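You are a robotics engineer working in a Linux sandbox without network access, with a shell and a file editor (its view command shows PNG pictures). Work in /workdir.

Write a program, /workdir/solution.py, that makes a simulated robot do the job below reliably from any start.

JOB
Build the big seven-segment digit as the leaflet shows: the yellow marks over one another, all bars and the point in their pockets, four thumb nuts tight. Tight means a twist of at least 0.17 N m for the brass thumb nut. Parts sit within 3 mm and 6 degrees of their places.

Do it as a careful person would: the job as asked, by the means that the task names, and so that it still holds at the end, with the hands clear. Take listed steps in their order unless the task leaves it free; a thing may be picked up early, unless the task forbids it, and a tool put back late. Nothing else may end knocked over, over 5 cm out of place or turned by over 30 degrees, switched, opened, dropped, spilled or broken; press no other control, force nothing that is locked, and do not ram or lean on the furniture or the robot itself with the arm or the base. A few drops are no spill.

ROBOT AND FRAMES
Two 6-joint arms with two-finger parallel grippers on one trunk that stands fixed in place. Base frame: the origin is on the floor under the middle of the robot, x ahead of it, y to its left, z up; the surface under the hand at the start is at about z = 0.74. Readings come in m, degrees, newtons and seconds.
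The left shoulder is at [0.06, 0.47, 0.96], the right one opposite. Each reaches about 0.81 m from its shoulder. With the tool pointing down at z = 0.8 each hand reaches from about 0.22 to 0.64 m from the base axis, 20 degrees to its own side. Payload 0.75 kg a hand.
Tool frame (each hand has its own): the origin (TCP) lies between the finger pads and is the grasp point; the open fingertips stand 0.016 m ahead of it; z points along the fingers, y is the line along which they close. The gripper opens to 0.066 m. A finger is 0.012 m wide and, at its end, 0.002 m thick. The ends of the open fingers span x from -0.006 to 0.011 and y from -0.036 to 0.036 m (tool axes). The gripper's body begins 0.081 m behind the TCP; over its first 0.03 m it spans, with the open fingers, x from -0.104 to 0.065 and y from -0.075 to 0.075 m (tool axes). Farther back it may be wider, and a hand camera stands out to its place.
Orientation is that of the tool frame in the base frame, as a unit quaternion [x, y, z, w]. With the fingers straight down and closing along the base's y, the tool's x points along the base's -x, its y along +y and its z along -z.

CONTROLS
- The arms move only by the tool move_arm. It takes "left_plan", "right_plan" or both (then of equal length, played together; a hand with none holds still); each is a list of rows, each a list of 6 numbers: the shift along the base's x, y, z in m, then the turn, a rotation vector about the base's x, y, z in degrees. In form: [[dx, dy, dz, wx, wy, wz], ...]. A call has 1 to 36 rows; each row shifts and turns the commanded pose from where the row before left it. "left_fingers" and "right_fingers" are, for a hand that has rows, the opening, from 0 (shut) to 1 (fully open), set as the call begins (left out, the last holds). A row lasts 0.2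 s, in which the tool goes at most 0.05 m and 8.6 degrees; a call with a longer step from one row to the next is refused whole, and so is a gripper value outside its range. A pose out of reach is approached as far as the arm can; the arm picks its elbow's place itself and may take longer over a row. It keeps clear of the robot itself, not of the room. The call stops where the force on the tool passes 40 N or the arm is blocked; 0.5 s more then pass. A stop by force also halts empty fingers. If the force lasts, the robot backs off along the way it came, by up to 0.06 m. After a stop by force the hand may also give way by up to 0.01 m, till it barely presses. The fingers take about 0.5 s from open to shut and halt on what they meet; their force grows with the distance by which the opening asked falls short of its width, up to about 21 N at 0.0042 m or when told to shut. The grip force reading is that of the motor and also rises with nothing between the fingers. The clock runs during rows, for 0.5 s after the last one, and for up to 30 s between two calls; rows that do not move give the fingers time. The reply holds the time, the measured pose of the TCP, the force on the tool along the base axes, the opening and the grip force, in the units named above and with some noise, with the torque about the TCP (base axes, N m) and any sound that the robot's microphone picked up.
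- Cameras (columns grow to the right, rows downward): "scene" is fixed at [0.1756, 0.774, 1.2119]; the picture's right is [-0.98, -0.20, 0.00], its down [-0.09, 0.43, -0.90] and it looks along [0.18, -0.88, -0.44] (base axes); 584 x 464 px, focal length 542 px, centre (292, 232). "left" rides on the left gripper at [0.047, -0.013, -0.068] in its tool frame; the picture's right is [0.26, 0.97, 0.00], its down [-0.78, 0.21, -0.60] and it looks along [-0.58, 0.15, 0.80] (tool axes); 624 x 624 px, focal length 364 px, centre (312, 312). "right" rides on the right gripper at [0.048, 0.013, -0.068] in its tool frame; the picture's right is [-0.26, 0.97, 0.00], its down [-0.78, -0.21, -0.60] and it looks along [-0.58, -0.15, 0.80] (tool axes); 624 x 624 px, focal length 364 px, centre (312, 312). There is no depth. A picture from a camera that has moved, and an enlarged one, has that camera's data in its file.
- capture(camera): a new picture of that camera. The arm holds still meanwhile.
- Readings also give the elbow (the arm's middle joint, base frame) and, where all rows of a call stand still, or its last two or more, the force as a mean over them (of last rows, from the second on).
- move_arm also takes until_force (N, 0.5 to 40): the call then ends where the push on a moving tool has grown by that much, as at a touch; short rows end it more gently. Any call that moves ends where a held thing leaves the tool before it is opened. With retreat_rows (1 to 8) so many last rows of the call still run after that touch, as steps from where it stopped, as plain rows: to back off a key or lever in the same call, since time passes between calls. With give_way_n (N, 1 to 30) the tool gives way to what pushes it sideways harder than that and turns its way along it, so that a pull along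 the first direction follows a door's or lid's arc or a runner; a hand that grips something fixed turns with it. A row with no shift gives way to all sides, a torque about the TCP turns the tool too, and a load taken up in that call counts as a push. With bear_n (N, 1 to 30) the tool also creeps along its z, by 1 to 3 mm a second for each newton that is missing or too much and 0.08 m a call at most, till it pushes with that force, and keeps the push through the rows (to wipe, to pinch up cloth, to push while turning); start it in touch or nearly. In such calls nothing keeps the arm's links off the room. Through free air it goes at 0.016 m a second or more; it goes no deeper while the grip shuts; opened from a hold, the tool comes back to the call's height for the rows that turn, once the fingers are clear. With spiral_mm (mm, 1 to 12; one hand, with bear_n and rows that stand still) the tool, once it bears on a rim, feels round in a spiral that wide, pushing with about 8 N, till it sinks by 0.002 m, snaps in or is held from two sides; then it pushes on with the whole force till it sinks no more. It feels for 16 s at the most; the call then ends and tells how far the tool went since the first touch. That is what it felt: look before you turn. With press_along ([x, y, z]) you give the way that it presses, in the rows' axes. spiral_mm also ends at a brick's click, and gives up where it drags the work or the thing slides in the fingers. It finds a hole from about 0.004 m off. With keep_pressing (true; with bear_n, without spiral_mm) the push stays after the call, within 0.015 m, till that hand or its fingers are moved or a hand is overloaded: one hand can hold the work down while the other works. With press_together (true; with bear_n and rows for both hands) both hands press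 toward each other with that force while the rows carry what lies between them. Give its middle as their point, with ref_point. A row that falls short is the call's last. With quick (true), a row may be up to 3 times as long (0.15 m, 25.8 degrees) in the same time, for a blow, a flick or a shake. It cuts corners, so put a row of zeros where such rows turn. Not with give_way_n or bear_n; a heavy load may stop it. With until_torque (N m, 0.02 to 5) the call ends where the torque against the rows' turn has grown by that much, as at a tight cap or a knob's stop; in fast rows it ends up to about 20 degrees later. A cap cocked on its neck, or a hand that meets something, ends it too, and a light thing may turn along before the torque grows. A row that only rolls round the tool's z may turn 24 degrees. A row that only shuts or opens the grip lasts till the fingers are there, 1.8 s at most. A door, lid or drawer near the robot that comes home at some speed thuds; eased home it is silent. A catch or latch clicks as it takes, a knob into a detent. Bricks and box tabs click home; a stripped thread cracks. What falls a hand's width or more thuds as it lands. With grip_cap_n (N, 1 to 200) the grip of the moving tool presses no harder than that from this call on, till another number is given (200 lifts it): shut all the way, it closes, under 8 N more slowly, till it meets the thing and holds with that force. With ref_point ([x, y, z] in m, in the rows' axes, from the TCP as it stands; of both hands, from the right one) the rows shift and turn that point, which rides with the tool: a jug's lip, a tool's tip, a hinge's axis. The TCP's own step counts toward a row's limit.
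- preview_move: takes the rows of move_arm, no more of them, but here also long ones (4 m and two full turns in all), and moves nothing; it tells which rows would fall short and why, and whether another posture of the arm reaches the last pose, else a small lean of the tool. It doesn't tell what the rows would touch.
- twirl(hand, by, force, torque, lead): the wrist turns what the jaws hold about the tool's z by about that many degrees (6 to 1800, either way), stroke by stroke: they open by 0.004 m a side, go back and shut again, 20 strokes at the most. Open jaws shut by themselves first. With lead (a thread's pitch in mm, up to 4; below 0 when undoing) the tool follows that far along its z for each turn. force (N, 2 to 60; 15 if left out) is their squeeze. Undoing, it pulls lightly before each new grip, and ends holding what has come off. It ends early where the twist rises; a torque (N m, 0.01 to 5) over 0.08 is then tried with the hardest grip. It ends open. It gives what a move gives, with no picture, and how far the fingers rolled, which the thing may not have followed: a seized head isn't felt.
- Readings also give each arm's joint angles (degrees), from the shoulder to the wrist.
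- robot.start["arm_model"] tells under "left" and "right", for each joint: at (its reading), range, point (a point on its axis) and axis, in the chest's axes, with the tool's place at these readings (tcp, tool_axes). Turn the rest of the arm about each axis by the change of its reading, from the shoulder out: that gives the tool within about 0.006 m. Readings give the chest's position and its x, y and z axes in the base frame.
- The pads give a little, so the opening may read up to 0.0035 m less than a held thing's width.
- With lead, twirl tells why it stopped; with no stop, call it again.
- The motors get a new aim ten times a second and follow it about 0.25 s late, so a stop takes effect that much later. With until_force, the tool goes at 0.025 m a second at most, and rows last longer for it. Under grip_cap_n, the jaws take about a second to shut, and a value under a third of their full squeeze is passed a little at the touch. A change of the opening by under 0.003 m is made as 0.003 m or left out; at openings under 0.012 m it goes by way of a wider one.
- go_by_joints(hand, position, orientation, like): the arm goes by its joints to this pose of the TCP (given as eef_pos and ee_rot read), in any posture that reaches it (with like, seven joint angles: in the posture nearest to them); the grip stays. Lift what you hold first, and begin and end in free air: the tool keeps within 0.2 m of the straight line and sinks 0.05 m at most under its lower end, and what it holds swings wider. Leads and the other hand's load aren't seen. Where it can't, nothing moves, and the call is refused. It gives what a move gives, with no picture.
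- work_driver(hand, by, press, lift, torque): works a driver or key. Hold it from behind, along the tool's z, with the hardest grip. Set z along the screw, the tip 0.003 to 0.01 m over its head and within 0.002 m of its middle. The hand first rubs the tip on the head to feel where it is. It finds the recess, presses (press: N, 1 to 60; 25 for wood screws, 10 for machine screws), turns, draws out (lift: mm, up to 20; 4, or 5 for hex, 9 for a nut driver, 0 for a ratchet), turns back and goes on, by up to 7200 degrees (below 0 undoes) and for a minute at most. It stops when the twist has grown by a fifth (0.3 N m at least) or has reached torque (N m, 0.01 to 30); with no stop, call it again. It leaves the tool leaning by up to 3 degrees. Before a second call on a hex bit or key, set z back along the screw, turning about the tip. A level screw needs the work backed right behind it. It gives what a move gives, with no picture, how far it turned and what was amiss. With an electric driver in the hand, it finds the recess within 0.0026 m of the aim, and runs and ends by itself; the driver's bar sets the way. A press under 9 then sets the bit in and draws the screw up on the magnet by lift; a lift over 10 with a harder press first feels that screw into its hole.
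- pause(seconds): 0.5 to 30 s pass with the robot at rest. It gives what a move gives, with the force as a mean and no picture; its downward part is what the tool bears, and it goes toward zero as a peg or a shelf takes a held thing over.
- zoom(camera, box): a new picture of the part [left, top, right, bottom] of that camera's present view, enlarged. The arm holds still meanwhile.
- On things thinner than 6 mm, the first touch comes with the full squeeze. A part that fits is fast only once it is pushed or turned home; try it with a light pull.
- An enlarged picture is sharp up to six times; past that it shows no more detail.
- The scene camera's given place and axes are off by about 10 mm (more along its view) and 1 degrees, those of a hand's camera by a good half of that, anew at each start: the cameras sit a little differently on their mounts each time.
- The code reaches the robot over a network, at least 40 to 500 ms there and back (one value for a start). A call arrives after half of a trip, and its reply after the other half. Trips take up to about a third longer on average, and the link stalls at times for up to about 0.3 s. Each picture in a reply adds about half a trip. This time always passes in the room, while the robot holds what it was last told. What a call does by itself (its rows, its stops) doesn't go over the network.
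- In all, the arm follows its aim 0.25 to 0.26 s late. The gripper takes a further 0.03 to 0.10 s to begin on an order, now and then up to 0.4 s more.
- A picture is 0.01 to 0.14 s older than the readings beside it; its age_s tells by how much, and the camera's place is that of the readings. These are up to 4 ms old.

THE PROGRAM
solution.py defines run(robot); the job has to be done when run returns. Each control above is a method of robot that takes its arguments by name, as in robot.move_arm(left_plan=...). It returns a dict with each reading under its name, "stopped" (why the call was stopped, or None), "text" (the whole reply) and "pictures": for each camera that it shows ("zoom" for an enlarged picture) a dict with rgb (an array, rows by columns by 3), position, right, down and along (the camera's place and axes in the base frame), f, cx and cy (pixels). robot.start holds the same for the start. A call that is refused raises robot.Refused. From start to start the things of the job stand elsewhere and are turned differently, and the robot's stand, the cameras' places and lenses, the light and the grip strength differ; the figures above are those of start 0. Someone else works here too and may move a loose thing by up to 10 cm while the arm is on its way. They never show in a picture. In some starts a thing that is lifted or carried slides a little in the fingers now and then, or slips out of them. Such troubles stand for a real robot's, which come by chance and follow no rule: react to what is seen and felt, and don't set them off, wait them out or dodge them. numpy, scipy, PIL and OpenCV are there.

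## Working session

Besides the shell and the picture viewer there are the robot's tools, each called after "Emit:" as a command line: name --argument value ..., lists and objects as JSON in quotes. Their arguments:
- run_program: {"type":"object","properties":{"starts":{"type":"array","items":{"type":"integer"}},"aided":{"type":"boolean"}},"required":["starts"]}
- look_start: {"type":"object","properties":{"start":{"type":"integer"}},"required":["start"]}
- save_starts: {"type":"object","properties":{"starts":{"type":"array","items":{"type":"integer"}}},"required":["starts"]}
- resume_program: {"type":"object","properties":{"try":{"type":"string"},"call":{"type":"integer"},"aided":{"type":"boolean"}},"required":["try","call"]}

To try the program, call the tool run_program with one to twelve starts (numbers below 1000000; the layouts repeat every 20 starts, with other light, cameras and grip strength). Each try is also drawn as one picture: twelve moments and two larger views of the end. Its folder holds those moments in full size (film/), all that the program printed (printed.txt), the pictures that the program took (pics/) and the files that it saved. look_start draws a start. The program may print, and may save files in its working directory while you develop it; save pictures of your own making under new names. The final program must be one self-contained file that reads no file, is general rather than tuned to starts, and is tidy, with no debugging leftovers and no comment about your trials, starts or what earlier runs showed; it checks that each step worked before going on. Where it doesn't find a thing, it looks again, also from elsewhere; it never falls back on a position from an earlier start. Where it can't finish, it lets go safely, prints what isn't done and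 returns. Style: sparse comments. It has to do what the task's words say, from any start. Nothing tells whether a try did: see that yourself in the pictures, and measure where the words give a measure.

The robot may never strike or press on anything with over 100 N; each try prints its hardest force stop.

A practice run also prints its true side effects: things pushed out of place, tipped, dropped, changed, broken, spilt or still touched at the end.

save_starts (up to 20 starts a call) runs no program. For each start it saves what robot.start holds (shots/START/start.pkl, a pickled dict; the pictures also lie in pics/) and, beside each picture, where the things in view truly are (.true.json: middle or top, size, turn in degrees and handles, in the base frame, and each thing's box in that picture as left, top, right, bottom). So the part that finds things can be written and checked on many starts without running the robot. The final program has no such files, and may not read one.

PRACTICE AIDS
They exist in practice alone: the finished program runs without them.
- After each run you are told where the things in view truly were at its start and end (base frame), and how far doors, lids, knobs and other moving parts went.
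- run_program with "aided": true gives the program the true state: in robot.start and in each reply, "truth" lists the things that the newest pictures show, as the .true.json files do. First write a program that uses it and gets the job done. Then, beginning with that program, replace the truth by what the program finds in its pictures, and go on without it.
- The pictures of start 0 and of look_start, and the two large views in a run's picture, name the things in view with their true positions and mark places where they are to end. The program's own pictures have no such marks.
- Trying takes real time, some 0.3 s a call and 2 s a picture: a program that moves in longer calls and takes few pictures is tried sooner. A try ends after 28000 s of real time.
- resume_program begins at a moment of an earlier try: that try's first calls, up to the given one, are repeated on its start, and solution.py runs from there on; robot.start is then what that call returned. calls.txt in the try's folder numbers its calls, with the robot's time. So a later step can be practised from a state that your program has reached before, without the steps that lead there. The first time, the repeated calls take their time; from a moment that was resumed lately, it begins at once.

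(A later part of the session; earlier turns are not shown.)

```bash
cd /workdir; cat src/f_vision.py src/g_plates.py src/h_parts.py
```

```text
def ramp(value, start, end):
    return np.clip((value - start) / (end - start), 0, 1)


def likeness(rgb, paint):
    """How much colours look like a paint rather than like the wooden tray, from 0 to 1."""
    logs = np.log(rgb + np.float32(8))
    warm, dry, light = logs[..., 0] - logs[..., 1], logs[..., 1] - logs[..., 2], rgb.mean(-1)
    if paint == GOLD:
        golden = np.maximum(ramp(dry - 1.6 * warm, 0.17, 0.37), ramp(dry, 0.68, 0.92))
        glare = ramp(rgb[..., :2].min(-1), 240, 250)
        return np.maximum(glare, golden * ramp(warm, -0.2, -0.05) * ramp(warm - 0.25 * dry, 0.5, 0.35))
    if paint == RED:
        return ramp(warm - 0.55 * dry, 0.08, 0.35)
    if paint == GREEN:
        return ramp(warm, 0, -0.2)
    if paint == PALE:
        return ramp(np.hypot(1.5 * (warm - 0.03), dry - 0.06), 0.36, 0.2) * ramp(light, 55, 85)
    if paint == DARK:
        return ramp(np.hypot(warm, dry - 0.05), 0.45, 0.25) * ramp(light, 130, 90)
    return np.ones_like(light)


def hidden(eye, points, solids, margin=0.0):
    """Which points lie behind any of these convex solids, seen from the eye."""
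    result = np.zeros(len(points), bool)
    rays = points - eye
    reach = 1 - 0.6 * MM / np.linalg.norm(rays, axis=1)
    for planes in solids:
        slope = rays @ planes[:, :3].T
        share = (margin - planes[:, :3] @ eye - planes[:, 3]) / np.where(slope == 0, 1e-12, slope)
        enter = np.where(slope < 0, share, 0).max(1)
        leave = np.where(slope >= 0, share, 1).min(1)
        result |= (enter < leave) & (enter < reach)
    return result


class Picture:
    """A hand camera's picture with the camera's true pose and whatever stands in front of the scene."""

    def __init__(self, data, pose, blockers=()):
        self.rgb = data['rgb'].astype(np.float32)
        self.size = np.array(self.rgb.shape[1::-1])
        self.focal, self.centre = data['f'], np.array([data['cx'], data['cy']]) - 0.5
        self.pose, self.blockers = pose, list(blockers)

    @property
    def eye(self):
        return self.pose[:3, 3]

    def local(self, points):
        return (points - self.eye) @ self.pose[:3, :3]

    def project(self, points):
        local = self.local(points)
        return local[..., :2] / np.maximum(local[..., 2:], 1e-3) * self.focal + self.centre

    def on_level(self, pixels, z):
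        """Where the rays through these pixels meet the level z."""
        flat = (np.asarray(pixels, float) - self.centre) / self.focal
        rays = np.concatenate([flat, np.ones_like(flat[..., :1])], -1) @ self.pose[:3, :3].T
        return self.eye + rays * (z - self.eye[2]) / np.minimum(rays[..., 2:], -1e-3)

    def shows(self, points, also=(), margin=0.7 * MM):
        pixels = self.project(points)
        inside = (pixels > 3).all(1) & (pixels < self.size - 4).all(1)
        inside[inside] = ~hidden(self.eye, points[inside], [*self.blockers, *also], margin)
        return inside

    def sample(self, pixels):
        pixels = pixels.astype(np.float32)
        return cv2.remap(self.rgb, pixels[..., 0], pixels[..., 1], cv2.INTER_LINEAR, borderMode=cv2.BORDER_REPLICATE)


def visible_edges(shape, pose, picture, others=()):
    """The model's edge points that the picture can show, and which of them lie on an outline."""
    eye = apply(inv(pose), picture.eye)
    toward = unit(eye - shape.points)
    a, b = (shape.face_a * toward).sum(1), (shape.face_b * toward).sum(1)
    outline = (a * b < 0) | (shape.kinds == 2)
    chosen = np.flatnonzero(np.where(shape.kinds == 0, outline, np.maximum(a, b) > 0.1))
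    chosen = chosen[picture.shows(apply(pose, shape.points[chosen]), others)]
    chosen = chosen[~hidden(eye, shape.points[chosen], shape.solids, -0.15 * MM)]
    return chosen, outline[chosen]


def find_edges(shape, pose, picture, chosen, outline, reach):
    """Looks across each edge for its image: the offsets in pixels, their quality and how the pose moves them."""
    points = apply(pose, shape.points[chosen])
    pixels, local = picture.project(points), picture.local(points)
    along = unit(picture.project(points + 1e-4 * shape.tangents[chosen] @ pose[:3, :3].T) - pixels)
    across = np.c_[along[:, 1], -along[:, 0]]
    inward = picture.project(points + 1e-4 * shape.inward[chosen] @ pose[:3, :3].T) - pixels
    across *= np.where((inward * across).sum(1) > 0, -1, 1)[:, None]
    scale = picture.focal / local[:, 2]
    width = max(reach * np.median(scale), 1.2)
    stride = max(0.5, width / 8)
    offsets = np.arange(-round(2.5 * width / stride) - 7, round(2.5 * width / stride) + 8) * stride
    line = pixels[:, None] + across[:, None] * offsets[:, None]
    colours = sum(picture.sample(line + along[:, None] * shift) for shift in (-1.5, 0, 1.5)) / 3
    colours = cv2.GaussianBlur(colours, (7, 1), 1.2)
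    slope = np.linalg.norm(np.gradient(colours, axis=1), axis=2)
    inner, outer = np.roll(colours, 4, 1), np.roll(colours, -4, 1)
    quality = ramp(np.linalg.norm(inner - outer, axis=2) / (colours.mean(2) + 40), 0.04, 0.25)
    for paint in set(shape.paints[chosen]) - {ANY}:
        rows = shape.paints[chosen] == paint
        within, without = likeness(inner[rows], paint), likeness(outer[rows], paint)
        match = np.where(outline[rows, None], within * (1 - 0.7 * without), np.maximum(within, without))
        quality[rows] *= 0.08 + 0.92 * ramp(match, 0.05, 0.7)
    quality *= (slope > np.roll(slope, 1, 1)) & (slope >= np.roll(slope, -1, 1))
    quality[:, :4] = quality[:, -4:] = 0
    rows, best = np.arange(len(chosen)), (quality * np.exp(-0.5 * (offsets / width) ** 2)).argmax(1).clip(1, None)
    before, peak, after = (slope[rows, best + k] for k in (-1, 0, 1))
    found = offsets[best] + stride * np.clip((before - after) / np.minimum(2 * (before + after) - 4 * peak, -1e-6), -1, 1)
    push = np.c_[across, -(across * local[:, :2]).sum(1) / local[:, 2]] * scale[:, None] @ picture.pose[:3, :3].T
    noise = np.hypot(0.3, 0.1 * MM * scale)
    jacobian = np.c_[push, np.cross(points - pose[:3, 3], push)]
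    return np.c_[found / noise, quality[rows, best], np.maximum(0.35 * width / noise, 1.5), jacobian / noise[:, None]]


class Fit:
    """A model's pose as fitted to pictures; support is the share of its edges that were found there."""

    def __init__(self, shape, pictures, guess, spread, reaches, others=(), axes=np.eye(3), start=None):
        self.shape, self.pose = shape, guess if start is None else start
        self.support, self.matches, self.knowledge = 0.0, 0.0, np.zeros((6, 6))
        scaled = np.kron(np.eye(2), axes.T) / (np.array(spread) * np.repeat([MM, np.pi / 180], 3))[:, None]
        prior = scaled.T @ scaled
        for reach in reaches:
            seen = [(picture, *visible_edges(shape, self.pose, picture, others)) for picture in pictures]
            found = [find_edges(shape, self.pose, *view, reach * MM) for view in seen if len(view[1]) > 3]
            if not found:
                self.support, self.matches = 0.0, 0.0
                break
            table = np.concatenate(found)
            (offset, quality, tolerance), jacobian = table[:, :3].T, table[:, 3:]
            step, pull = np.zeros(6), prior @ gap(guess, self.pose)
            for _ in range(6):
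                weight = quality / (1 + ((offset - jacobian @ step) / tolerance) ** 2)
                weight *= min(1, 25 * len(found) / (weight.sum() + 1e-9)) / (tolerance / 1.5)
                self.knowledge = jacobian.T @ (jacobian * weight[:, None])
                step = np.linalg.solve(self.knowledge + prior, jacobian.T @ (weight * offset) + pull)
            self.pose = nudged(self.pose, step)
            self.matches = (np.sqrt(quality) * (np.abs(offset - jacobian @ step) < 3)).sum()
            self.support = self.matches / len(table)
        self.doubt = np.sqrt(np.diag(np.linalg.inv(self.knowledge + prior)))


COARSE, FINE = (9, 6, 3, 1.5, 0.7, 0.4), (2.5, 1.2, 0.6, 0.3)


def blobs(picture, paint, least=12):
    """Outlines of the patches of this paint."""
    mask = (likeness(cv2.blur(picture.rgb, (3, 3)), paint) > 0.5).astype(np.uint8)
    mask = cv2.morphologyEx(mask, cv2.MORPH_OPEN, np.ones((3, 3), np.uint8))
    outlines = cv2.findContours(mask, cv2.RETR_EXTERNAL, cv2.CHAIN_APPROX_NONE)[0]
    return [outline[:, 0] for outline in outlines if cv2.contourArea(outline) >= least]


def extent(points):
    """Middle, length, width and heading of the smallest level rectangle around these points."""
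    middle, (length, width), heading = cv2.minAreaRect((points[:, :2] / MM).astype(np.float32))
    if length < width:
        length, width, heading = width, length, heading + 90
    return np.r_[np.array(middle) * MM, points[0, 2]], length, width, heading


def plates_in(picture, shapes, levels=(-0.012, 0.012, 0.036, 0.06)):
    """Fits of the plates whose yellow marks show in the picture."""
    face = np.array([(x, y, 0.0) for x in (-78, -70, 70, 85) for y in (-25, 0, 25)]) * MM
    found = {}
    for outline, level in itertools.product(blobs(picture, GOLD, 150), levels):
        middle, length, width, heading = extent(picture.on_level(outline, TRAY + level))
        if not (45 < length < 95 and 7 < width < 0.55 * length):
            continue
        for shape, side in itertools.product(shapes, (90, -90)):
            rotation = turn(EZ, heading + side)
            guess = frame(middle - rotation @ shape.mark, rotation)
            probes = apply(guess, face + EZ * shape.mark[2])
            probes = probes[picture.shows(probes)]
            if len(probes) < 4 or likeness(picture.sample(picture.project(probes)[None]), shape.paint).mean() < 0.6:
                continue
            fit = Fit(shape, [picture], guess, (20, 20, 20, 6, 6, 6), COARSE)
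            if fit.support > 0.6 and fit.matches > max(90, found[shape].matches if shape in found else 0):
                found[shape] = fit
    return found


def cross_matrix(v):
    return np.cross(np.eye(3), v)


class Sighting:
    """A plate's pose relative to a hand camera, at known joint readings."""

    def __init__(self, picture, fit):
        self.q, self.shape, self.seen = picture.q, fit.shape, inv(picture.pose) @ fit.pose
        carried = np.block([[np.eye(3), -cross_matrix(fit.pose[:3, 3] - picture.eye)], [np.zeros((3, 3)), np.eye(3)]])
        wobble = carried @ np.diag(np.repeat([0.35 * MM, np.radians(0.08)], 3) ** 2) @ carried.T
        self.weights = np.linalg.cholesky(np.linalg.inv(np.linalg.inv(fit.knowledge + np.eye(6) * 100) + wobble)).T


def calibrate(arm, sightings, plates, fixed_base, trusted):
    """Finds the arm's joint offsets and camera mount, and the plates' poses; returns each sighting's misfit."""
    shapes = [shape for shape in plates if any(sighting.shape is shape for sighting in sightings)]
    level = {shape: frame(plates[shape][:3, 3] * (1, 1, 0) + EZ * TRAY, turn(EZ, yaw_of(plates[shape]))) for shape in shapes}
    degree = np.pi / 180
    spread = [np.full(6, 2 * degree), np.repeat([5 * MM, 0.7 * degree], 3), np.array([25 if fixed_base else 0.1] * 2 + [25]) * MM]
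    for shape in shapes:
        loose = 1e-4 if fixed_base else 1
        tilt = 0.001 if angle(plates[shape][:3, 2], plates[BASE][:3, 2]) < 1.5 and trusted else 1
        spread.append([loose, loose, 1e-5, 1e-4, 1e-4, loose] if shape is BASE else [1, 1, 1, tilt, tilt, 1])
    spread = np.concatenate(spread)

    def adopt(x):
        x = x * spread
        arm.offset, arm.mount, arm.shift = x[:6], nudged(arm.nominal_mount, x[6:12]), x[12:15]
        plates.update({shape: nudged(level[shape], step) for shape, step in zip(shapes, x[15:].reshape(-1, 6))})
        return np.array([s.weights @ gap(arm.pose_at(s.q) @ arm.mount @ s.seen, plates[s.shape]) for s in sightings])

    x, trust = np.zeros(len(spread)), np.ones((len(sightings), 1))
    for tolerance in (300, 30, 10, 5, 4, 4):
        misfit = adopt(x)
        slopes = np.array([((adopt(x + step) - misfit) * trust).ravel() * 1e4 for step in np.eye(len(x)) * 1e-4])
        x = x - np.linalg.solve(slopes @ slopes.T + np.eye(len(x)), slopes @ (misfit * trust).ravel() + x)
        trust = (1 + (adopt(x) ** 2).sum(1, keepdims=True) / tolerance ** 2) ** -0.5
    return np.linalg.norm(adopt(x), axis=1)


def postures(shape):
    """Orientations in which a small part may be found."""
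    def around(tilt, axis, span, step):
        return [turn(EZ, yaw) @ turn(axis, tilt) for yaw in range(0, span, step)]
    if shape is SPACER:
        return [np.eye(3)] + around(90, EY, 180, 15) + around(50, EY, 360, 30)
    if shape is NUT:
        return [rotation for tilt in (0, 180) for rotation in around(tilt, EY, 30, 10)] + [
            rotation for tilt in (27, 42, 56, 88) for rotation in around(tilt, EY, 360, 24)]
    if shape is POINT:
        return [np.eye(3), turn(EY, 180)] + around(85, EY, 360, 20)
    return around(0, EX, 180, 8) + around(180, EX, 180, 12) + around(88, EX, 360, 12) + around(45, EX, 360, 12)


def resting(shape, rotation, middle, floor):
    """The pose with the shape's middle over this place and its lowest corner on the floor."""
    lowest = ((shape.corners - shape.middle) @ rotation[2]).min()
    return frame(np.r_[middle[:2], floor - lowest] - rotation @ shape.middle, rotation)


def standing_out(light, length):
    """How much brighter each pixel is than the brightest streak of this length that runs through it."""
    size, background = int(length) | 1, np.zeros_like(light)
    for heading in np.arange(12) * np.pi / 12:
        end = np.array([np.cos(heading), np.sin(heading)]) * (size // 2)
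        streak = cv2.line(np.zeros((size, size), np.uint8), *[(size // 2 + side * end).round().astype(int) for side in (1, -1)], 1)
        background = np.maximum(background, cv2.morphologyEx(light, cv2.MORPH_OPEN, streak))
    return np.log((light + 8) / (background + 8))


class PaintMap:
    """A picture's likeness to one paint, at a coarse scale, for matching silhouettes."""
    BORDER = 120

    def __init__(self, picture, paint):
        distance = norm(picture.on_level(picture.size * (0.5, 0.4), TRAY) - picture.eye)
        self.picture, self.zoom = picture, min(1.0, 1500 * min(distance, 0.4) / picture.focal)
        small = cv2.resize(picture.rgb, None, fx=self.zoom, fy=self.zoom, interpolation=cv2.INTER_AREA)
        small, metre = cv2.GaussianBlur(small, (3, 3), 0.6), picture.focal * self.zoom / min(distance, 0.4)
        alike = likeness(small, paint)
        if paint == PALE:
            _, labels, sizes, _ = cv2.connectedComponentsWithStats((alike > 0.5).astype(np.uint8))
            large = cv2.dilate(((sizes[:, 2:4].max(1) > 0.06 * metre)[labels] & (labels > 0)).astype(np.uint8), None)
            alike = np.where(large, alike * ramp(standing_out(small.mean(2), 0.036 * metre), 0.04, 0.14), alike)
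        self.map = np.pad(alike, self.BORDER).astype(np.float32)
        for outline in cv2.findContours((self.map > 0.5).astype(np.uint8), cv2.RETR_LIST, cv2.CHAIN_APPROX_NONE)[0]:
            if 0 < cv2.contourArea(outline, True) < (0.011 * metre) ** 2:
                cv2.fillPoly(self.map, [outline], 1)

    def pixels(self, points):
        return (self.picture.project(points) + 0.5) * self.zoom - 0.5 + self.BORDER

    def source(self, pixels):
        return (np.asarray(pixels) - self.BORDER + 0.5) / self.zoom - 0.5

    def outlines(self, hulls, pose):
        return [cv2.convexHull(self.pixels(apply(pose, hull)).clip(-9e3, 9e3).astype(np.float32))[:, 0] for hull in hulls]

    def match(self, shape, pose, slack=0):
        """How well the silhouette covers paint and only paint, and the pose moved to where it does so best."""
        outlines = self.outlines(shape.hulls, pose)
        low = np.concatenate(outlines).min(0).astype(int) - 4
        mask = np.zeros(np.minimum(np.concatenate(outlines).max(0).astype(int) + 6 - low, 200)[::-1], np.uint8)
        for outline in outlines:
            cv2.fillConvexPoly(mask, ((outline - low) * 8).astype(np.int32), 1, shift=3)
        (left, top), (height, width) = low - slack, np.array(mask.shape) + 2 * slack
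        window = self.map[max(top, 0):top + height, max(left, 0):left + width]
        if window.shape != (height, width):
            return 0.0, pose
        rim = cv2.dilate(mask, np.ones((7, 7), np.uint8)) - cv2.dilate(mask, np.ones((3, 3), np.uint8))
        template = (mask / max(mask.sum(), 1) - 0.8 * rim / max(rim.sum(), 1)).astype(np.float32)
        _, score, _, where = cv2.minMaxLoc(cv2.matchTemplate(window, template, cv2.TM_CCORR))
        middle = apply(pose, shape.middle)
        return score, moved(pose, self.picture.on_level(self.source(self.pixels(middle) + where - slack), middle[2]) - middle)

    def erase(self, hulls, pose):
        if self.picture.local(apply(pose, np.concatenate(hulls)))[:, 2].min() > 0.01:
            for outline in self.outlines(hulls, pose):
                cv2.fillConvexPoly(self.map, outline.round().astype(np.int32), 0)
                cv2.polylines(self.map, [outline.round().astype(np.int32)], True, 0, 4)


def fit_resting(world, shape, pictures, guess, leeway, others=()):
    """Fits a part that lies on something: its lowest corner stays at the height that it has in the guess."""
    floor, flat = apply(guess, shape.corners)[:, 2].min(), abs(guess[2, 2]) > 0.995
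    fit, tilt = None, 0.3 if flat else 10
    for reaches in ((leeway, leeway * 0.6, 0.8), (0.8, 0.4, 0.25)):
        fit = Fit(shape, pictures, guess, (6, 6, 0.5, tilt, tilt, 12), reaches, others, start=fit and fit.pose)
        guess = resting(shape, (guess if flat else fit.pose)[:3, :3], apply(fit.pose, shape.middle), floor)
    if shape in (SPACER, POINT):
        x, y, _ = fit.pose[:3, 2]
        heading = yaw_of(guess) if flat else math.degrees(math.atan2(y, x))
        fit.pose[:3, :3] = guess[:3, :3] if flat else turn(EZ, heading) @ turn(EY, tilt_of(fit.pose))
    corners = apply(fit.pose, shape.corners)
    inset = apply(fit.pose, shape.middle + 0.75 * (shape.corners - shape.middle))
    fit.afloat = abs((corners[:, 2] - world.floor(inset)).min())
    return fit


def identify(world, paints, shapes, pixel):
    """The best fit of any of these shapes, in any posture, around a pixel."""
    picture, best = paints.picture, None
    spot = picture.on_level(pixel, TRAY + 0.012)
    spot = picture.on_level(pixel, world.floor(spot) + 0.012)
    for floor in set(world.floor(spot + raised(circle(0, 0, 16, 6), 0)).round(3)):
        guesses = []
        for shape in shapes:
            for rotation in postures(shape):
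                guess = resting(shape, rotation, spot, floor)
                middle = apply(guess, shape.middle)
                guess = moved(guess, picture.on_level(pixel, middle[2]) - middle)
                guesses.append((*paints.match(shape, guess, 24 if shape is BAR else 10), shape))
        guesses = sorted((entry for entry in guesses if entry[0] > 0.3), key=lambda entry: -entry[0])
        upright = [entry for entry in guesses if entry[1][2, 2] > 0.99][:3]
        if SPACER in shapes:
            upright.append((0, frame(picture.on_level(pixel, floor + SPACER.height) - EZ * SPACER.height), SPACER))
        for _, guess, shape in upright + [entry for entry in guesses[:8] if entry[1][2, 2] < 0.99]:
            fit = fit_resting(world, shape, [picture], guess, 2.5)
            fit.cover = paints.match(shape, fit.pose)[0]
            fit.merit = fit.support + 0.6 * fit.cover + 0.04 * (guess[2, 2] > 0.99) - 0.15 * ramp(fit.afloat, 0.003, 0.008)
            if best is None or fit.merit > best.merit:
                best = fit
    return best


def parts_in(world, picture, shapes):
    """Fits of the loose small parts of these shapes, all of one paint, that the picture shows whole."""
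    paints, found = PaintMap(picture, shapes[0].paint), []
    for thing in world.things:
        if thing.seat is not None and thing.shape in shapes:
            paints.erase(thing.shape.hulls, thing.pose)
        elif thing.shape in PLATES and BAR not in shapes:
            paints.erase([thing.shape.points[thing.shape.paints == GOLD]], thing.pose)
            if SPACER in shapes and thing.shape is not REFLECTOR:
                paints.erase(thing.shape.hulls[1:], thing.pose)
    tried = np.zeros(paints.map.shape, np.uint8)
    for _ in range(60):
        solid = cv2.morphologyEx((paints.map > 0.5).astype(np.uint8), cv2.MORPH_CLOSE, np.ones((3, 3), np.uint8))
        solid = cv2.morphologyEx(solid, cv2.MORPH_OPEN, np.ones((5, 5), np.uint8))
        _, thickness, _, pixel = cv2.minMaxLoc(cv2.distanceTransform(solid, cv2.DIST_L2, 3) * (tried == 0))
        if thickness < 2:
            break
        labels = cv2.connectedComponents(solid)[1]
        blob = labels == labels[pixel[::-1]]
        spot = picture.on_level(paints.source(pixel), TRAY + 0.012)
        pixel_size = picture.local(spot)[2] / picture.focal / paints.zoom
        x, y, _ = apply(inv(world.base), spot)
        sprawls = np.ptp(np.argwhere(blob), axis=0).max() * pixel_size > (0.16 if BAR in shapes else 0.07)
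        if sprawls or not (-0.24 < x < (0.16 if -0.15 < y < 0.33 else 0.24) and -0.47 < y < 0.5):
            tried[blob] = 1
            continue
        cv2.circle(tried, pixel, int(np.clip(0.011 / pixel_size, 3, 60)), 1, -1)
        fit = identify(world, paints, shapes, paints.source(pixel)) if thickness * pixel_size > 0.003 else None
        if fit and fit.support > 0.55 and fit.cover > (0.3 if fit.shape is SPACER and fit.support > 0.65 else 0.5) and fit.matches > 25:
            paints.erase(fit.shape.hulls, fit.pose)
            if in_view(picture, fit, 1.5 if fit.shape is POINT else 1.05):
                found.append(fit)
    return found


def in_view(picture, thing, swell, others=()):
    """Whether the picture shows the whole of a thing's place, swollen by this factor."""
    shape = thing.shape
    return picture.shows(apply(thing.pose, shape.middle + swell * (shape.cloud[::5] - shape.middle)), others).all()
```

```bash
cd /workdir; cat src/i_hand.py src/j_plan.py
```

```text
LEVERS = (0.05, 0.05, 0.02)


def valid(q):
    return np.isfinite(q).all(-1)


@functools.lru_cache(None)
def orientations(yaws, pitches, rolls=(0,)):
    return np.array([frame(rotation=pointing(*angles)) for angles in itertools.product(yaws, pitches, rolls)])


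class Hand(Arm):
    """An arm with its camera and its load, moving among the things of the world."""

    def __init__(self, robot, side, world):
        super().__init__(robot, side)
        self.world, self.lens = world, robot.start['pictures'][side]
        self.held, self.grip, self.origin, self.parked, self.calibrated = None, None, None, False, False

    def placed(self, data, q=None, width=None):
        """The picture with its camera at the place that the calibration gives."""
        q = self.refined(self.q, camera_pose(data) @ inv(self.nominal_mount), 2e-4) if q is None else q
        tool, width = self.pose_at(q), self.width if width is None else width
        picture = Picture(data, tool @ self.mount, [moved_planes(tool, planes) for planes in finger_solids(round(width, 4))])
        picture.q, picture.data, picture.tool, picture.width = q, data, tool, width
        return picture

    def snap(self, middle=None, radius=0.0):
        """A picture; with a middle, an enlarged one of what lies within the radius."""
        whole = self.placed(self.lens, self.q)
        half = 1e3 if middle is None else max(52, radius * whole.focal / max(whole.local(middle)[2], 0.01))
        if half > 0.4 * whole.size.min():
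            data = self.robot.capture(camera=self.side)['pictures'][self.side]
        else:
            pixel = np.clip(whole.project(middle), half, whole.size - half)
            data = self.robot.zoom(camera=self.side, box=np.r_[pixel - half, pixel + half].round().astype(int).tolist())['pictures']['zoom']
        note(side=self.side, q=self.q, width=self.width, things=describe(self.world), held=self.held and (self.held.shape.name, self.grip))  #dbg
        return self.placed(data)

    def outline(self):
        load = []
        if self.held:
            (x0, y0, z0), (x1, y1, z1) = self.held.shape.corners.min(0) / MM, self.held.shape.corners.max(0) / MM
            load = [apply(self.grip, block(x0, x1, y0, y1, z0, z1))]
        return Outline(self.width, load)

    def travel(self, q):
        """Goes to these joint positions on the lowest path that is free."""
        if not valid(q):
            raise Trouble('the ' + self.side + ' arm cannot reach that far')
        room = self.world.gauge(self.outline(), self.held) if self.world.things else lambda pose: 1
        needed = min(0.018, room(self.pose) - 2 * MM, room(self.pose_at(q)) - 2 * MM)
        detours = [[end - np.radians(lift) * np.eye(6)[1] for end in (self.q, q)] for lift in (0, 4, 8, 13, 20)]
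        tucked = [np.r_[end[0], np.radians([-8, 98]), end[3:]] for end in (self.q, q)]
        best = None
        for stops in detours + [[detours[2][0], *tucked, detours[2][1]]]:
            path = [self.q, *stops, q]
            least = min(room(self.pose_at(between)) for a, b in itertools.pairwise(path)
                        for between in np.linspace(a, b, 2 + int(np.abs(b - a) @ (40, 40, 30, 15, 15, 9))))
            if best is None or least > best[0]:
                best = least, [b for a, b in itertools.pairwise(path) if norm(b - a) > 1e-6]
            if least > needed:
                break
        if best[0] < min(needed, 0.004):
            raise Trouble('no free path for the ' + self.side + ' hand')
        self.parked = False
        self.through(best[1], 0.75 if self.held else 1)

    def open_wide(self):
        if self.width < FULL_OPENING - 0.004:
            self.fingers(FULL_OPENING)

    def park(self):
        if not self.parked:
            self.travel(self.solve(frame((0.25, 0.45 * self.sign, 1.0), pointing(0))))
            self.parked = True
        if not self.synced:
            self.synchronise()

    def lift(self, height):
        """Goes straight up, as far as the arm reaches."""
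        rises = np.linspace(0, height, 2 + int(max(height, 0) / 0.008))[1:]
        path = list(itertools.takewhile(valid, self.solve(np.array([moved(self.pose, EZ * rise) for rise in rises]))))
        if path and height > 0:
            self.through(path)

    def viewpoints(self, target, distance, turned):
        """Joint positions from which the camera sees the target past the fingers, and how obliquely."""
        sight = unit([-0.29, 0.075 * self.sign, 0.95])
        poses = moved(turned @ frame(-self.mount[:3, 3] - distance * sight), target)
        q, oblique = self.solve(poses), np.degrees(np.arccos(-turned[:, 2, :3] @ sight))
        keep = valid(q) & (q[:, 2] > 0.55) & (np.abs(q[:, 5]) < 2.7) & (oblique < 44)
        return q[keep], oblique[keep]

    def look(self, target, distance, radius=None, unlike=None):
        """A picture of the target from above, or None; with `unlike`, from another side than that eye's."""
        q, oblique = self.viewpoints(target, distance, orientations(range(-180, 180, 15), range(-40, 41, 10), (-15, 0, 15)))
        cost = np.abs(q - self.q) @ (1, 1, 1, 0.6, 0.6, 0.3) + (oblique / 20) ** 2
        if unlike is not None:
            cost += [8 * ramp(angle((self.pose_at(one) @ self.mount)[:3, 3] - target, unlike - target), 35, 10) for one in q]
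        room = self.world.gauge(self.outline(), self.held)
        for one in q[np.argsort(cost)[:60]]:
            if room(self.pose_at(one)) > 0.015:
                self.travel(one)
                return self.snap() if radius is None else self.snap(target, radius)
        return None

    def error(self, goal, at):
        return gap(goal @ frame(at), self.pose @ frame(at))

    def height(self, goal, at):
        return -self.error(goal, at)[2]

    def sink(self, goal, at, height, tolerance, levers=LEVERS, touching=False):
        """Lowers the tool's point `at` along the goal's vertical, to this height over it; False if it is held up."""
        push = 0.0
        for step in range(45):
            error = self.error(goal, at)
            above, aside = -error[2] - height, norm(error[:2]) + levers[2] * abs(error[5]) / 2
            note(err=error.copy(), lag=push, phase='touch' if touching else 'sink')  #dbg
            if above < 0.8 * MM and (aside < tolerance + step * 3e-5 or above < -2 * MM):
                return True
            feed = np.clip((0.9 if touching else 0.6) * above, 1.5 * MM, 15 * MM)
            feed *= above > 0.8 * MM and aside < tolerance + 0.2 * above + step * 3e-5
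            care = 1 if above < 0.012 else 0.4
            self.nudge(np.r_[error[:2], -feed, error[3:]], at, levers, push * (feed > 0), care, touching)
            progress = self.error(goal, at)[2] - error[2]
            if feed and progress < 0.5 * feed and (self.force[2] > 6 or push > 3.5 * MM):
                note(err=self.error(goal, at), lag=push, phase='held')  #dbg
                return False
            if feed:
                push = push + MM if progress < 0.5 * feed else max(0.0, push - 0.5 * progress)
        return False

    def settle(self, goal, at, tolerance):
        for _ in range(4):
            error = self.error(goal, at)
            if norm(error[:3] * (1, 1, 0.7)) < tolerance:
                break
            self.nudge(error, at, LEVERS, care=0.5)

    def pass_rim(self, goal, at, height, spread, levers, attempts):
        """Gets the load past a rim that it may meet at this height, by setting it down at one spot after another."""
        for attempt in attempts:
            aim = moved(goal, turn(EZ, 137.5 * attempt) @ EX * spread * math.sqrt(max(attempt - 1, 0)))
            self.sink(aim, at, height + 2 * MM, 0.7 * MM, levers)
            if self.sink(aim, at, height - 5 * MM, 3 * MM, levers, True) or self.height(aim, at) < height - 2.4 * MM:
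                return True
            error = self.error(aim, at)
            self.nudge(np.r_[error[:2], 3 * MM, error[3:]], at, levers, touching=True)
            print(f'[{(-error[2] - height) * 1e3:.1f} {error[0] * 1e3:.1f},{error[1] * 1e3:.1f}]', end='')  #dbg
        return False


HOVER = 0.05
PINCH_POINT = EZ * 9 * MM
AROUND = range(0, 360, 30)
# Per shape: the point between the pads, the headings along which they close, the width, and a surcharge.
GRIPS = {
    SPACER: [((0, 0, 10), AROUND, 15, 0)],
    NUT: [((0, 0, 9.5), AROUND, 24.1, 0)],
    POINT: [((0, 0, 16.5), AROUND, 14, 0)],
    BAR: [((0, 0, 16.5), (90, 270), 14, 0), ((9, 0, 16.5), (90, 270), 14, 1), ((-9, 0, 16.5), (90, 270), 14, 1),
          ((0, 0, 16), (0, 180), 52, 5)],
    BOARD: [((CHIP_X, 0, 9), (0, 180), 14, 0), ((CHIP_X, 0, 9), (90, 270), 26, 5)],
    REFLECTOR: [((0, 0, 5.5), (0, 180), 22, 0)],
}


@functools.lru_cache(None)
def grasps(shape):
    """All tool poses on a shape, in its frame, with their widths and surcharges."""
    rows = [(frame(np.array(point) * MM, pointing(heading - 90, pitch)) @ frame(EZ * 2.5 * MM - FINGERTIP), width * MM, extra)
            for point, headings, width, extra in GRIPS[shape] for heading in headings for pitch in np.arange(-180, 180, 7.5)]
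    return tuple(np.array(column) for column in zip(*rows))


def strain(hand, poses, rise=HOVER):
    """How awkward these tool poses are for a hand; infinite where it cannot come down to them."""
    cost = np.full(poses.shape[:-2], np.inf)
    steep = poses[..., 2, 2] < -0.59
    q, above = hand.solve(poses[steep]), hand.solve(moved(poses[steep], EZ * rise))
    edge = np.degrees(np.minimum(np.minimum(q, above) - LOWEST, HIGHEST - np.maximum(q, above)))
    tilt = np.degrees(np.arccos(np.clip(-poses[steep][:, 2, 2], -1, 1)))
    total = (tilt / 32) ** 2 + (np.clip(1 - edge / (10, 10, 26, 20, 12, 15), 0, 1) ** 2).sum(1) * 3
    cost[steep] = np.where(edge.min(1) > 3, total, np.inf)
    return cost


class Plan:
    def __init__(self, cost, hand, grasp, width, goal):
        self.cost, self.hand, self.grasp, self.width, self.goal, self.final = cost, hand, grasp, width, goal, False


def plan_carry(hands, world, thing, goals, surcharges, rise, whim):
    """The easiest way for one hand to take a thing to one of the goals without touching anything else, or None.

    A whim above zero shuffles the options, so that a way that has failed is not tried over and over.
    """
    poses, widths, extras = grasps(thing.shape)
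    holders = [hand for hand in hands if hand.held is thing]
    if holders:
        hands, poses, widths, extras = holders, inv(holders[0].grip)[None], [holders[0].width + MM], 0
    chance, options = np.random.default_rng(whim), []
    surcharges = surcharges + min(whim, 4) * chance.random(len(goals))
    for number, hand in enumerate(hands):
        pick = (np.zeros(1) if holders else strain(hand, thing.pose @ poses)) + extras + min(whim, 4) * chance.random(len(poses))
        usable = np.flatnonzero(np.isfinite(pick))
        total = pick[usable] + strain(hand, goals[:, None] @ poses[usable], rise) + surcharges[:, None]
        goal, grasp = np.nonzero(np.isfinite(total))
        options.append(np.c_[total[goal, grasp], np.full(len(goal), number), usable[grasp], goal])
    options = np.concatenate(options)
    gauges, known, best = {}, {}, None

    def crowding(pose, width, *but):
        key = (pose.round(4) + 0.0).tobytes(), width, but
        if key not in known:
            if key[1:] not in gauges:
                gauges[key[1:]] = world.gauge(Outline(min(width + 0.011, FULL_OPENING)), *but)
            room = gauges[key[1:]](moved(pose, EZ * 2.5 * MM))
            known[key] = ramp(room, 5 * MM, 2.5 * MM) + 20 * ramp(room, 2.5 * MM, 0) if room > 0.5 * MM else np.inf
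        return known[key]

    for cost, *indices in options[np.argsort(options[:, 0])[:30000]]:
        if (best and cost >= best.cost) or len(known) > 900:
            break
        number, grasp, goal = map(int, indices)
        cost += 0 if holders else crowding(thing.pose @ poses[grasp], widths[grasp])
        cost += crowding(goals[goal] @ poses[grasp], widths[grasp], thing) if np.isfinite(cost) else 0
        if cost < (best.cost if best else np.inf):
            best = Plan(cost, hands[number], poses[grasp], widths[grasp], goals[goal])
    return best


def effort(hands, shape, starts, goals, surcharges, rise):
    """For each start, the least strain of carrying a shape on to a goal."""
    poses, _, extras = grasps(shape)
    least = np.full(len(starts), np.inf)
    for hand in hands:
        place = (strain(hand, goals[:, None] @ poses, rise) + surcharges[:, None]).min(0) + extras
        usable = np.isfinite(place)
        if usable.any():
            least = np.minimum(least, (strain(hand, starts[:, None] @ poses[usable]) + place[usable]).min(1))
    return least


def turned(pose, yaws):
    return np.array([pose @ frame(rotation=turn(EZ, yaw)) for yaw in yaws])


def variants(shape, pose):
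    """The poses in which a shape looks the same as in this one."""
    if shape in PLATES:
        return pose[None]
    poses = turned(pose, (0, 180) if shape is BAR else range(0, 360, 15))
    return np.r_[poses, poses @ frame(EZ * shape.height, turn(EY, 180))] if shape is SPACER else poses


def plate_places(world, plate):
    """Where a plate can be put down: around its place in the kit, with a surcharge for going off it."""
    side, cloud = 1 if plate.shape is BOARD else -1, world.cloud(plate)
    places, surcharges = [], []
    for x, y, yaw in itertools.product((0, -13, -26, 13), (0, -13, -24), (0, -7, 7)):
        place = world.base @ frame(np.array([x, (155 + y) * side, 8 * (side > 0)]) * MM, turn(EZ, yaw))
        hindrance = (np.abs(apply(inv(place), cloud))[:, :2] < PLATE_HALF + 4 * MM).all(1).any()
        places += list(turned(place, (0, 180)))
        surcharges += [math.hypot(x, y, 2 * yaw) / 25 + 80 * hindrance] * 2
    return np.array(places), np.array(surcharges)


def free_spots(world, thing):
    """Level, free spots on the tray or on a plate that lies firmly, the handiest first, and their surcharges."""
    grid = [(x, y) for x in (-108, -40, 0, 40, 108) for y in (*range(92, 360, 40), *range(-92, -300, -40))]
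    spots = [(spot, 0) for spot in apply(world.base, raised(np.array(grid), 0))]
    for plate in world.all(BASE, BOARD):
        if tilt_of(plate.pose) < 1.5 and (plate.seat is None or world.topmost.shape is BASE):
            tops = apply(plate.pose, raised(np.array([(28, 0), (0, 42), (0, -42), (-50, 42), (-50, -42)]), plate.shape.top / MM))
            spots += [(spot, 0.5 if plate.shape is BOARD else 4) for spot in tops]
    others = np.r_[world.cloud(thing), apply(world.base, RAILS)]
    footprint = raised(circle(0, 0, thing.shape.radius / MM + 3, 12), 0)
    free = [(spot, extra + 6 * world.failures_near(spot, 0.03)) for spot, extra in spots
            if np.abs(world.floor(spot + footprint) - spot[2]).max() < 2 * MM
            and np.linalg.norm((others[others[:, 2] > spot[2] + 0.003] - spot)[:, :2], axis=1).min() > thing.shape.radius + 0.01]
    return sorted(free, key=lambda entry: norm(entry[0] - thing.middle) + 1.3 * norm(entry[0] - world.base[:3, 3]))[:26]


def part_places(world, thing, grip):
    """Where a small part can be put down: upright and, if need be, on its side and on its head."""
    shape, spots = thing.shape, free_spots(world, thing)
    tilt = tilt_of(thing.pose) if grip is None else angle(grip[:3, 2], -EZ)
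    level = np.cross(thing.pose[2, :3], EZ) if grip is None else grip[1, :3]
    roll = 0 if shape is BAR else max(AROUND, key=lambda yaw: level @ turn(EZ, yaw)[:, 0])
    stages = [[np.eye(3), turn(EX, 180)] if shape is SPACER else [np.eye(3)],
              [turn(EX, side) @ turn(EZ, -roll) for side in (90, -90)], [turn(EX, 180)]]
    for rotations in stages[:1 + (tilt > 25) + (tilt > 120 and shape is not SPACER)] if spots else ():
        places = [resting(shape, turn(EZ, yaw) @ rotation, spot, spot[2])
                  for spot, _ in spots for rotation in rotations for yaw in AROUND]
        yield np.array(places), np.repeat([extra for _, extra in spots], len(places) // len(spots))


def plan_relay(hands, world, thing, goal, rise, whim):
    """A way to a place where the thing can be gripped anew, and from which its goal is easier to reach."""
    goals, grip = variants(thing.shape, goal), next((hand.grip for hand in hands if hand.held is thing), None)
    places, costs, extras, worth = np.zeros((0, 4, 4)), [], [], np.zeros(len(goals))
    for stage, surcharges in [plate_places(world, thing)] if thing.shape in PLATES else part_places(world, thing, grip):
        aims = goals, worth
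        onward = 2.5 + surcharges + np.minimum(effort(hands, thing.shape, stage, *aims, rise), 100)
        best = np.argsort(onward)[:96]
        goals, worth = np.r_[goals, stage[best]], np.r_[worth, onward[best]]
        places, costs, extras = np.r_[places, stage], np.r_[costs, onward], np.r_[extras, 2.5 + surcharges]
    checked = []
    while len(places) and len(checked) < 10:
        plan = plan_carry(hands, world, thing, places, costs, HOVER, whim)
        if not plan:
            break
        there, later = Thing(thing.shape, plan.goal), World()
        later.things = [there] + [other for other in world.things if other is not thing]
        onward = plan_carry(hands, later, there, *aims, rise, 0)
        unlike = np.abs(places - plan.goal)
        chosen = unlike.sum((1, 2)).argmin()
        hitch = max(extras[chosen] + (onward.cost if onward else 90) - costs[chosen], 0)
        plan.cost += hitch
        checked.append(plan)
        if hitch < 1:
            break
        costs[(unlike[:, :3, 3].max(1) < 0.008) & (unlike[:, :3, :3].max((1, 2)) < (0.1 if thing.shape in PLATES else 0.6))] += hitch
    return min(checked, key=lambda plan: plan.cost, default=None)


def plan_next(hands, world, thing, goal, rise, whim):
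    """The next leg of a thing's way to its goal, or None; `final` tells whether it ends there."""
    goals = variants(thing.shape, goal)
    direct = plan_carry(hands, world, thing, goals, np.zeros(len(goals)), rise, whim)
    if direct:
        direct.final = True
    relay = None if direct and direct.cost < 3.5 else plan_relay(hands, world, thing, goal, rise, whim)
    return min((plan for plan in (direct, relay) if plan and plan.cost < 80), key=lambda plan: plan.cost, default=None)


def turning_poses(centre, pitch, yaws):
    """Tool poses that pinch a point and swing around the vertical through it."""
    return np.array([frame(centre, pointing(yaw, pitch)) @ frame(-PINCH_POINT) for yaw in yaws])


class Strokes:
    """A hand's clockwise sweep around a nut, from the first to the last heading; short strokes end at the finish."""

    def __init__(self, hand, pitch, first, last, finish):
        self.hand, self.pitch, self.first, self.last, self.finish = hand, pitch, first, last, finish
        self.play = np.array([PLAY, PLAY])

    def next(self, free, firm):
        """The first and last heading of a stroke, with so many degrees to go that are sure to be free."""
        end, span = (self.last, free) if free > 60 else (self.finish, 30 if firm else 60)
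        return end + (min(span, self.first - end) + 0.1) // 15 * 15, end


def plan_strokes(hands, world, nut, centre, opening, whim):
    room, chance, best = world.gauge(Outline(opening), nut), np.random.default_rng(whim), (np.inf, None)
    for hand, pitch in itertools.product(hands, np.arange(-52.5, 53, 7.5)):
        x, y, _ = centre - hand.shoulder
        outward, sweep = math.degrees(math.atan2(y, x)), 150 if pitch == 0 else 60
        yaws = outward + np.arange(sweep, -sweep - 1, -7.5)
        poses = turning_poses(centre, pitch, yaws)
        strains = strain(hand, poses, 0.035)
        free = [np.isfinite(cost) and room(pose) > 2 * MM for cost, pose in zip(strains, poses)]
        for usable, run in itertools.groupby(range(len(yaws)), free.__getitem__):
            run = list(run)
            if usable and len(run) > 4:
                finish = min(yaws[run[4:]], key=lambda yaw: abs(yaw - outward + 7))
                cost = 60 / (len(run) - 1) + strains[run].mean() + abs(finish - outward) / 15 + min(whim, 3) * chance.random()
                if cost < best[0]:
                    best = cost, Strokes(hand, pitch, yaws[run[0]], yaws[run[-1]], finish)
    return best[1]
```

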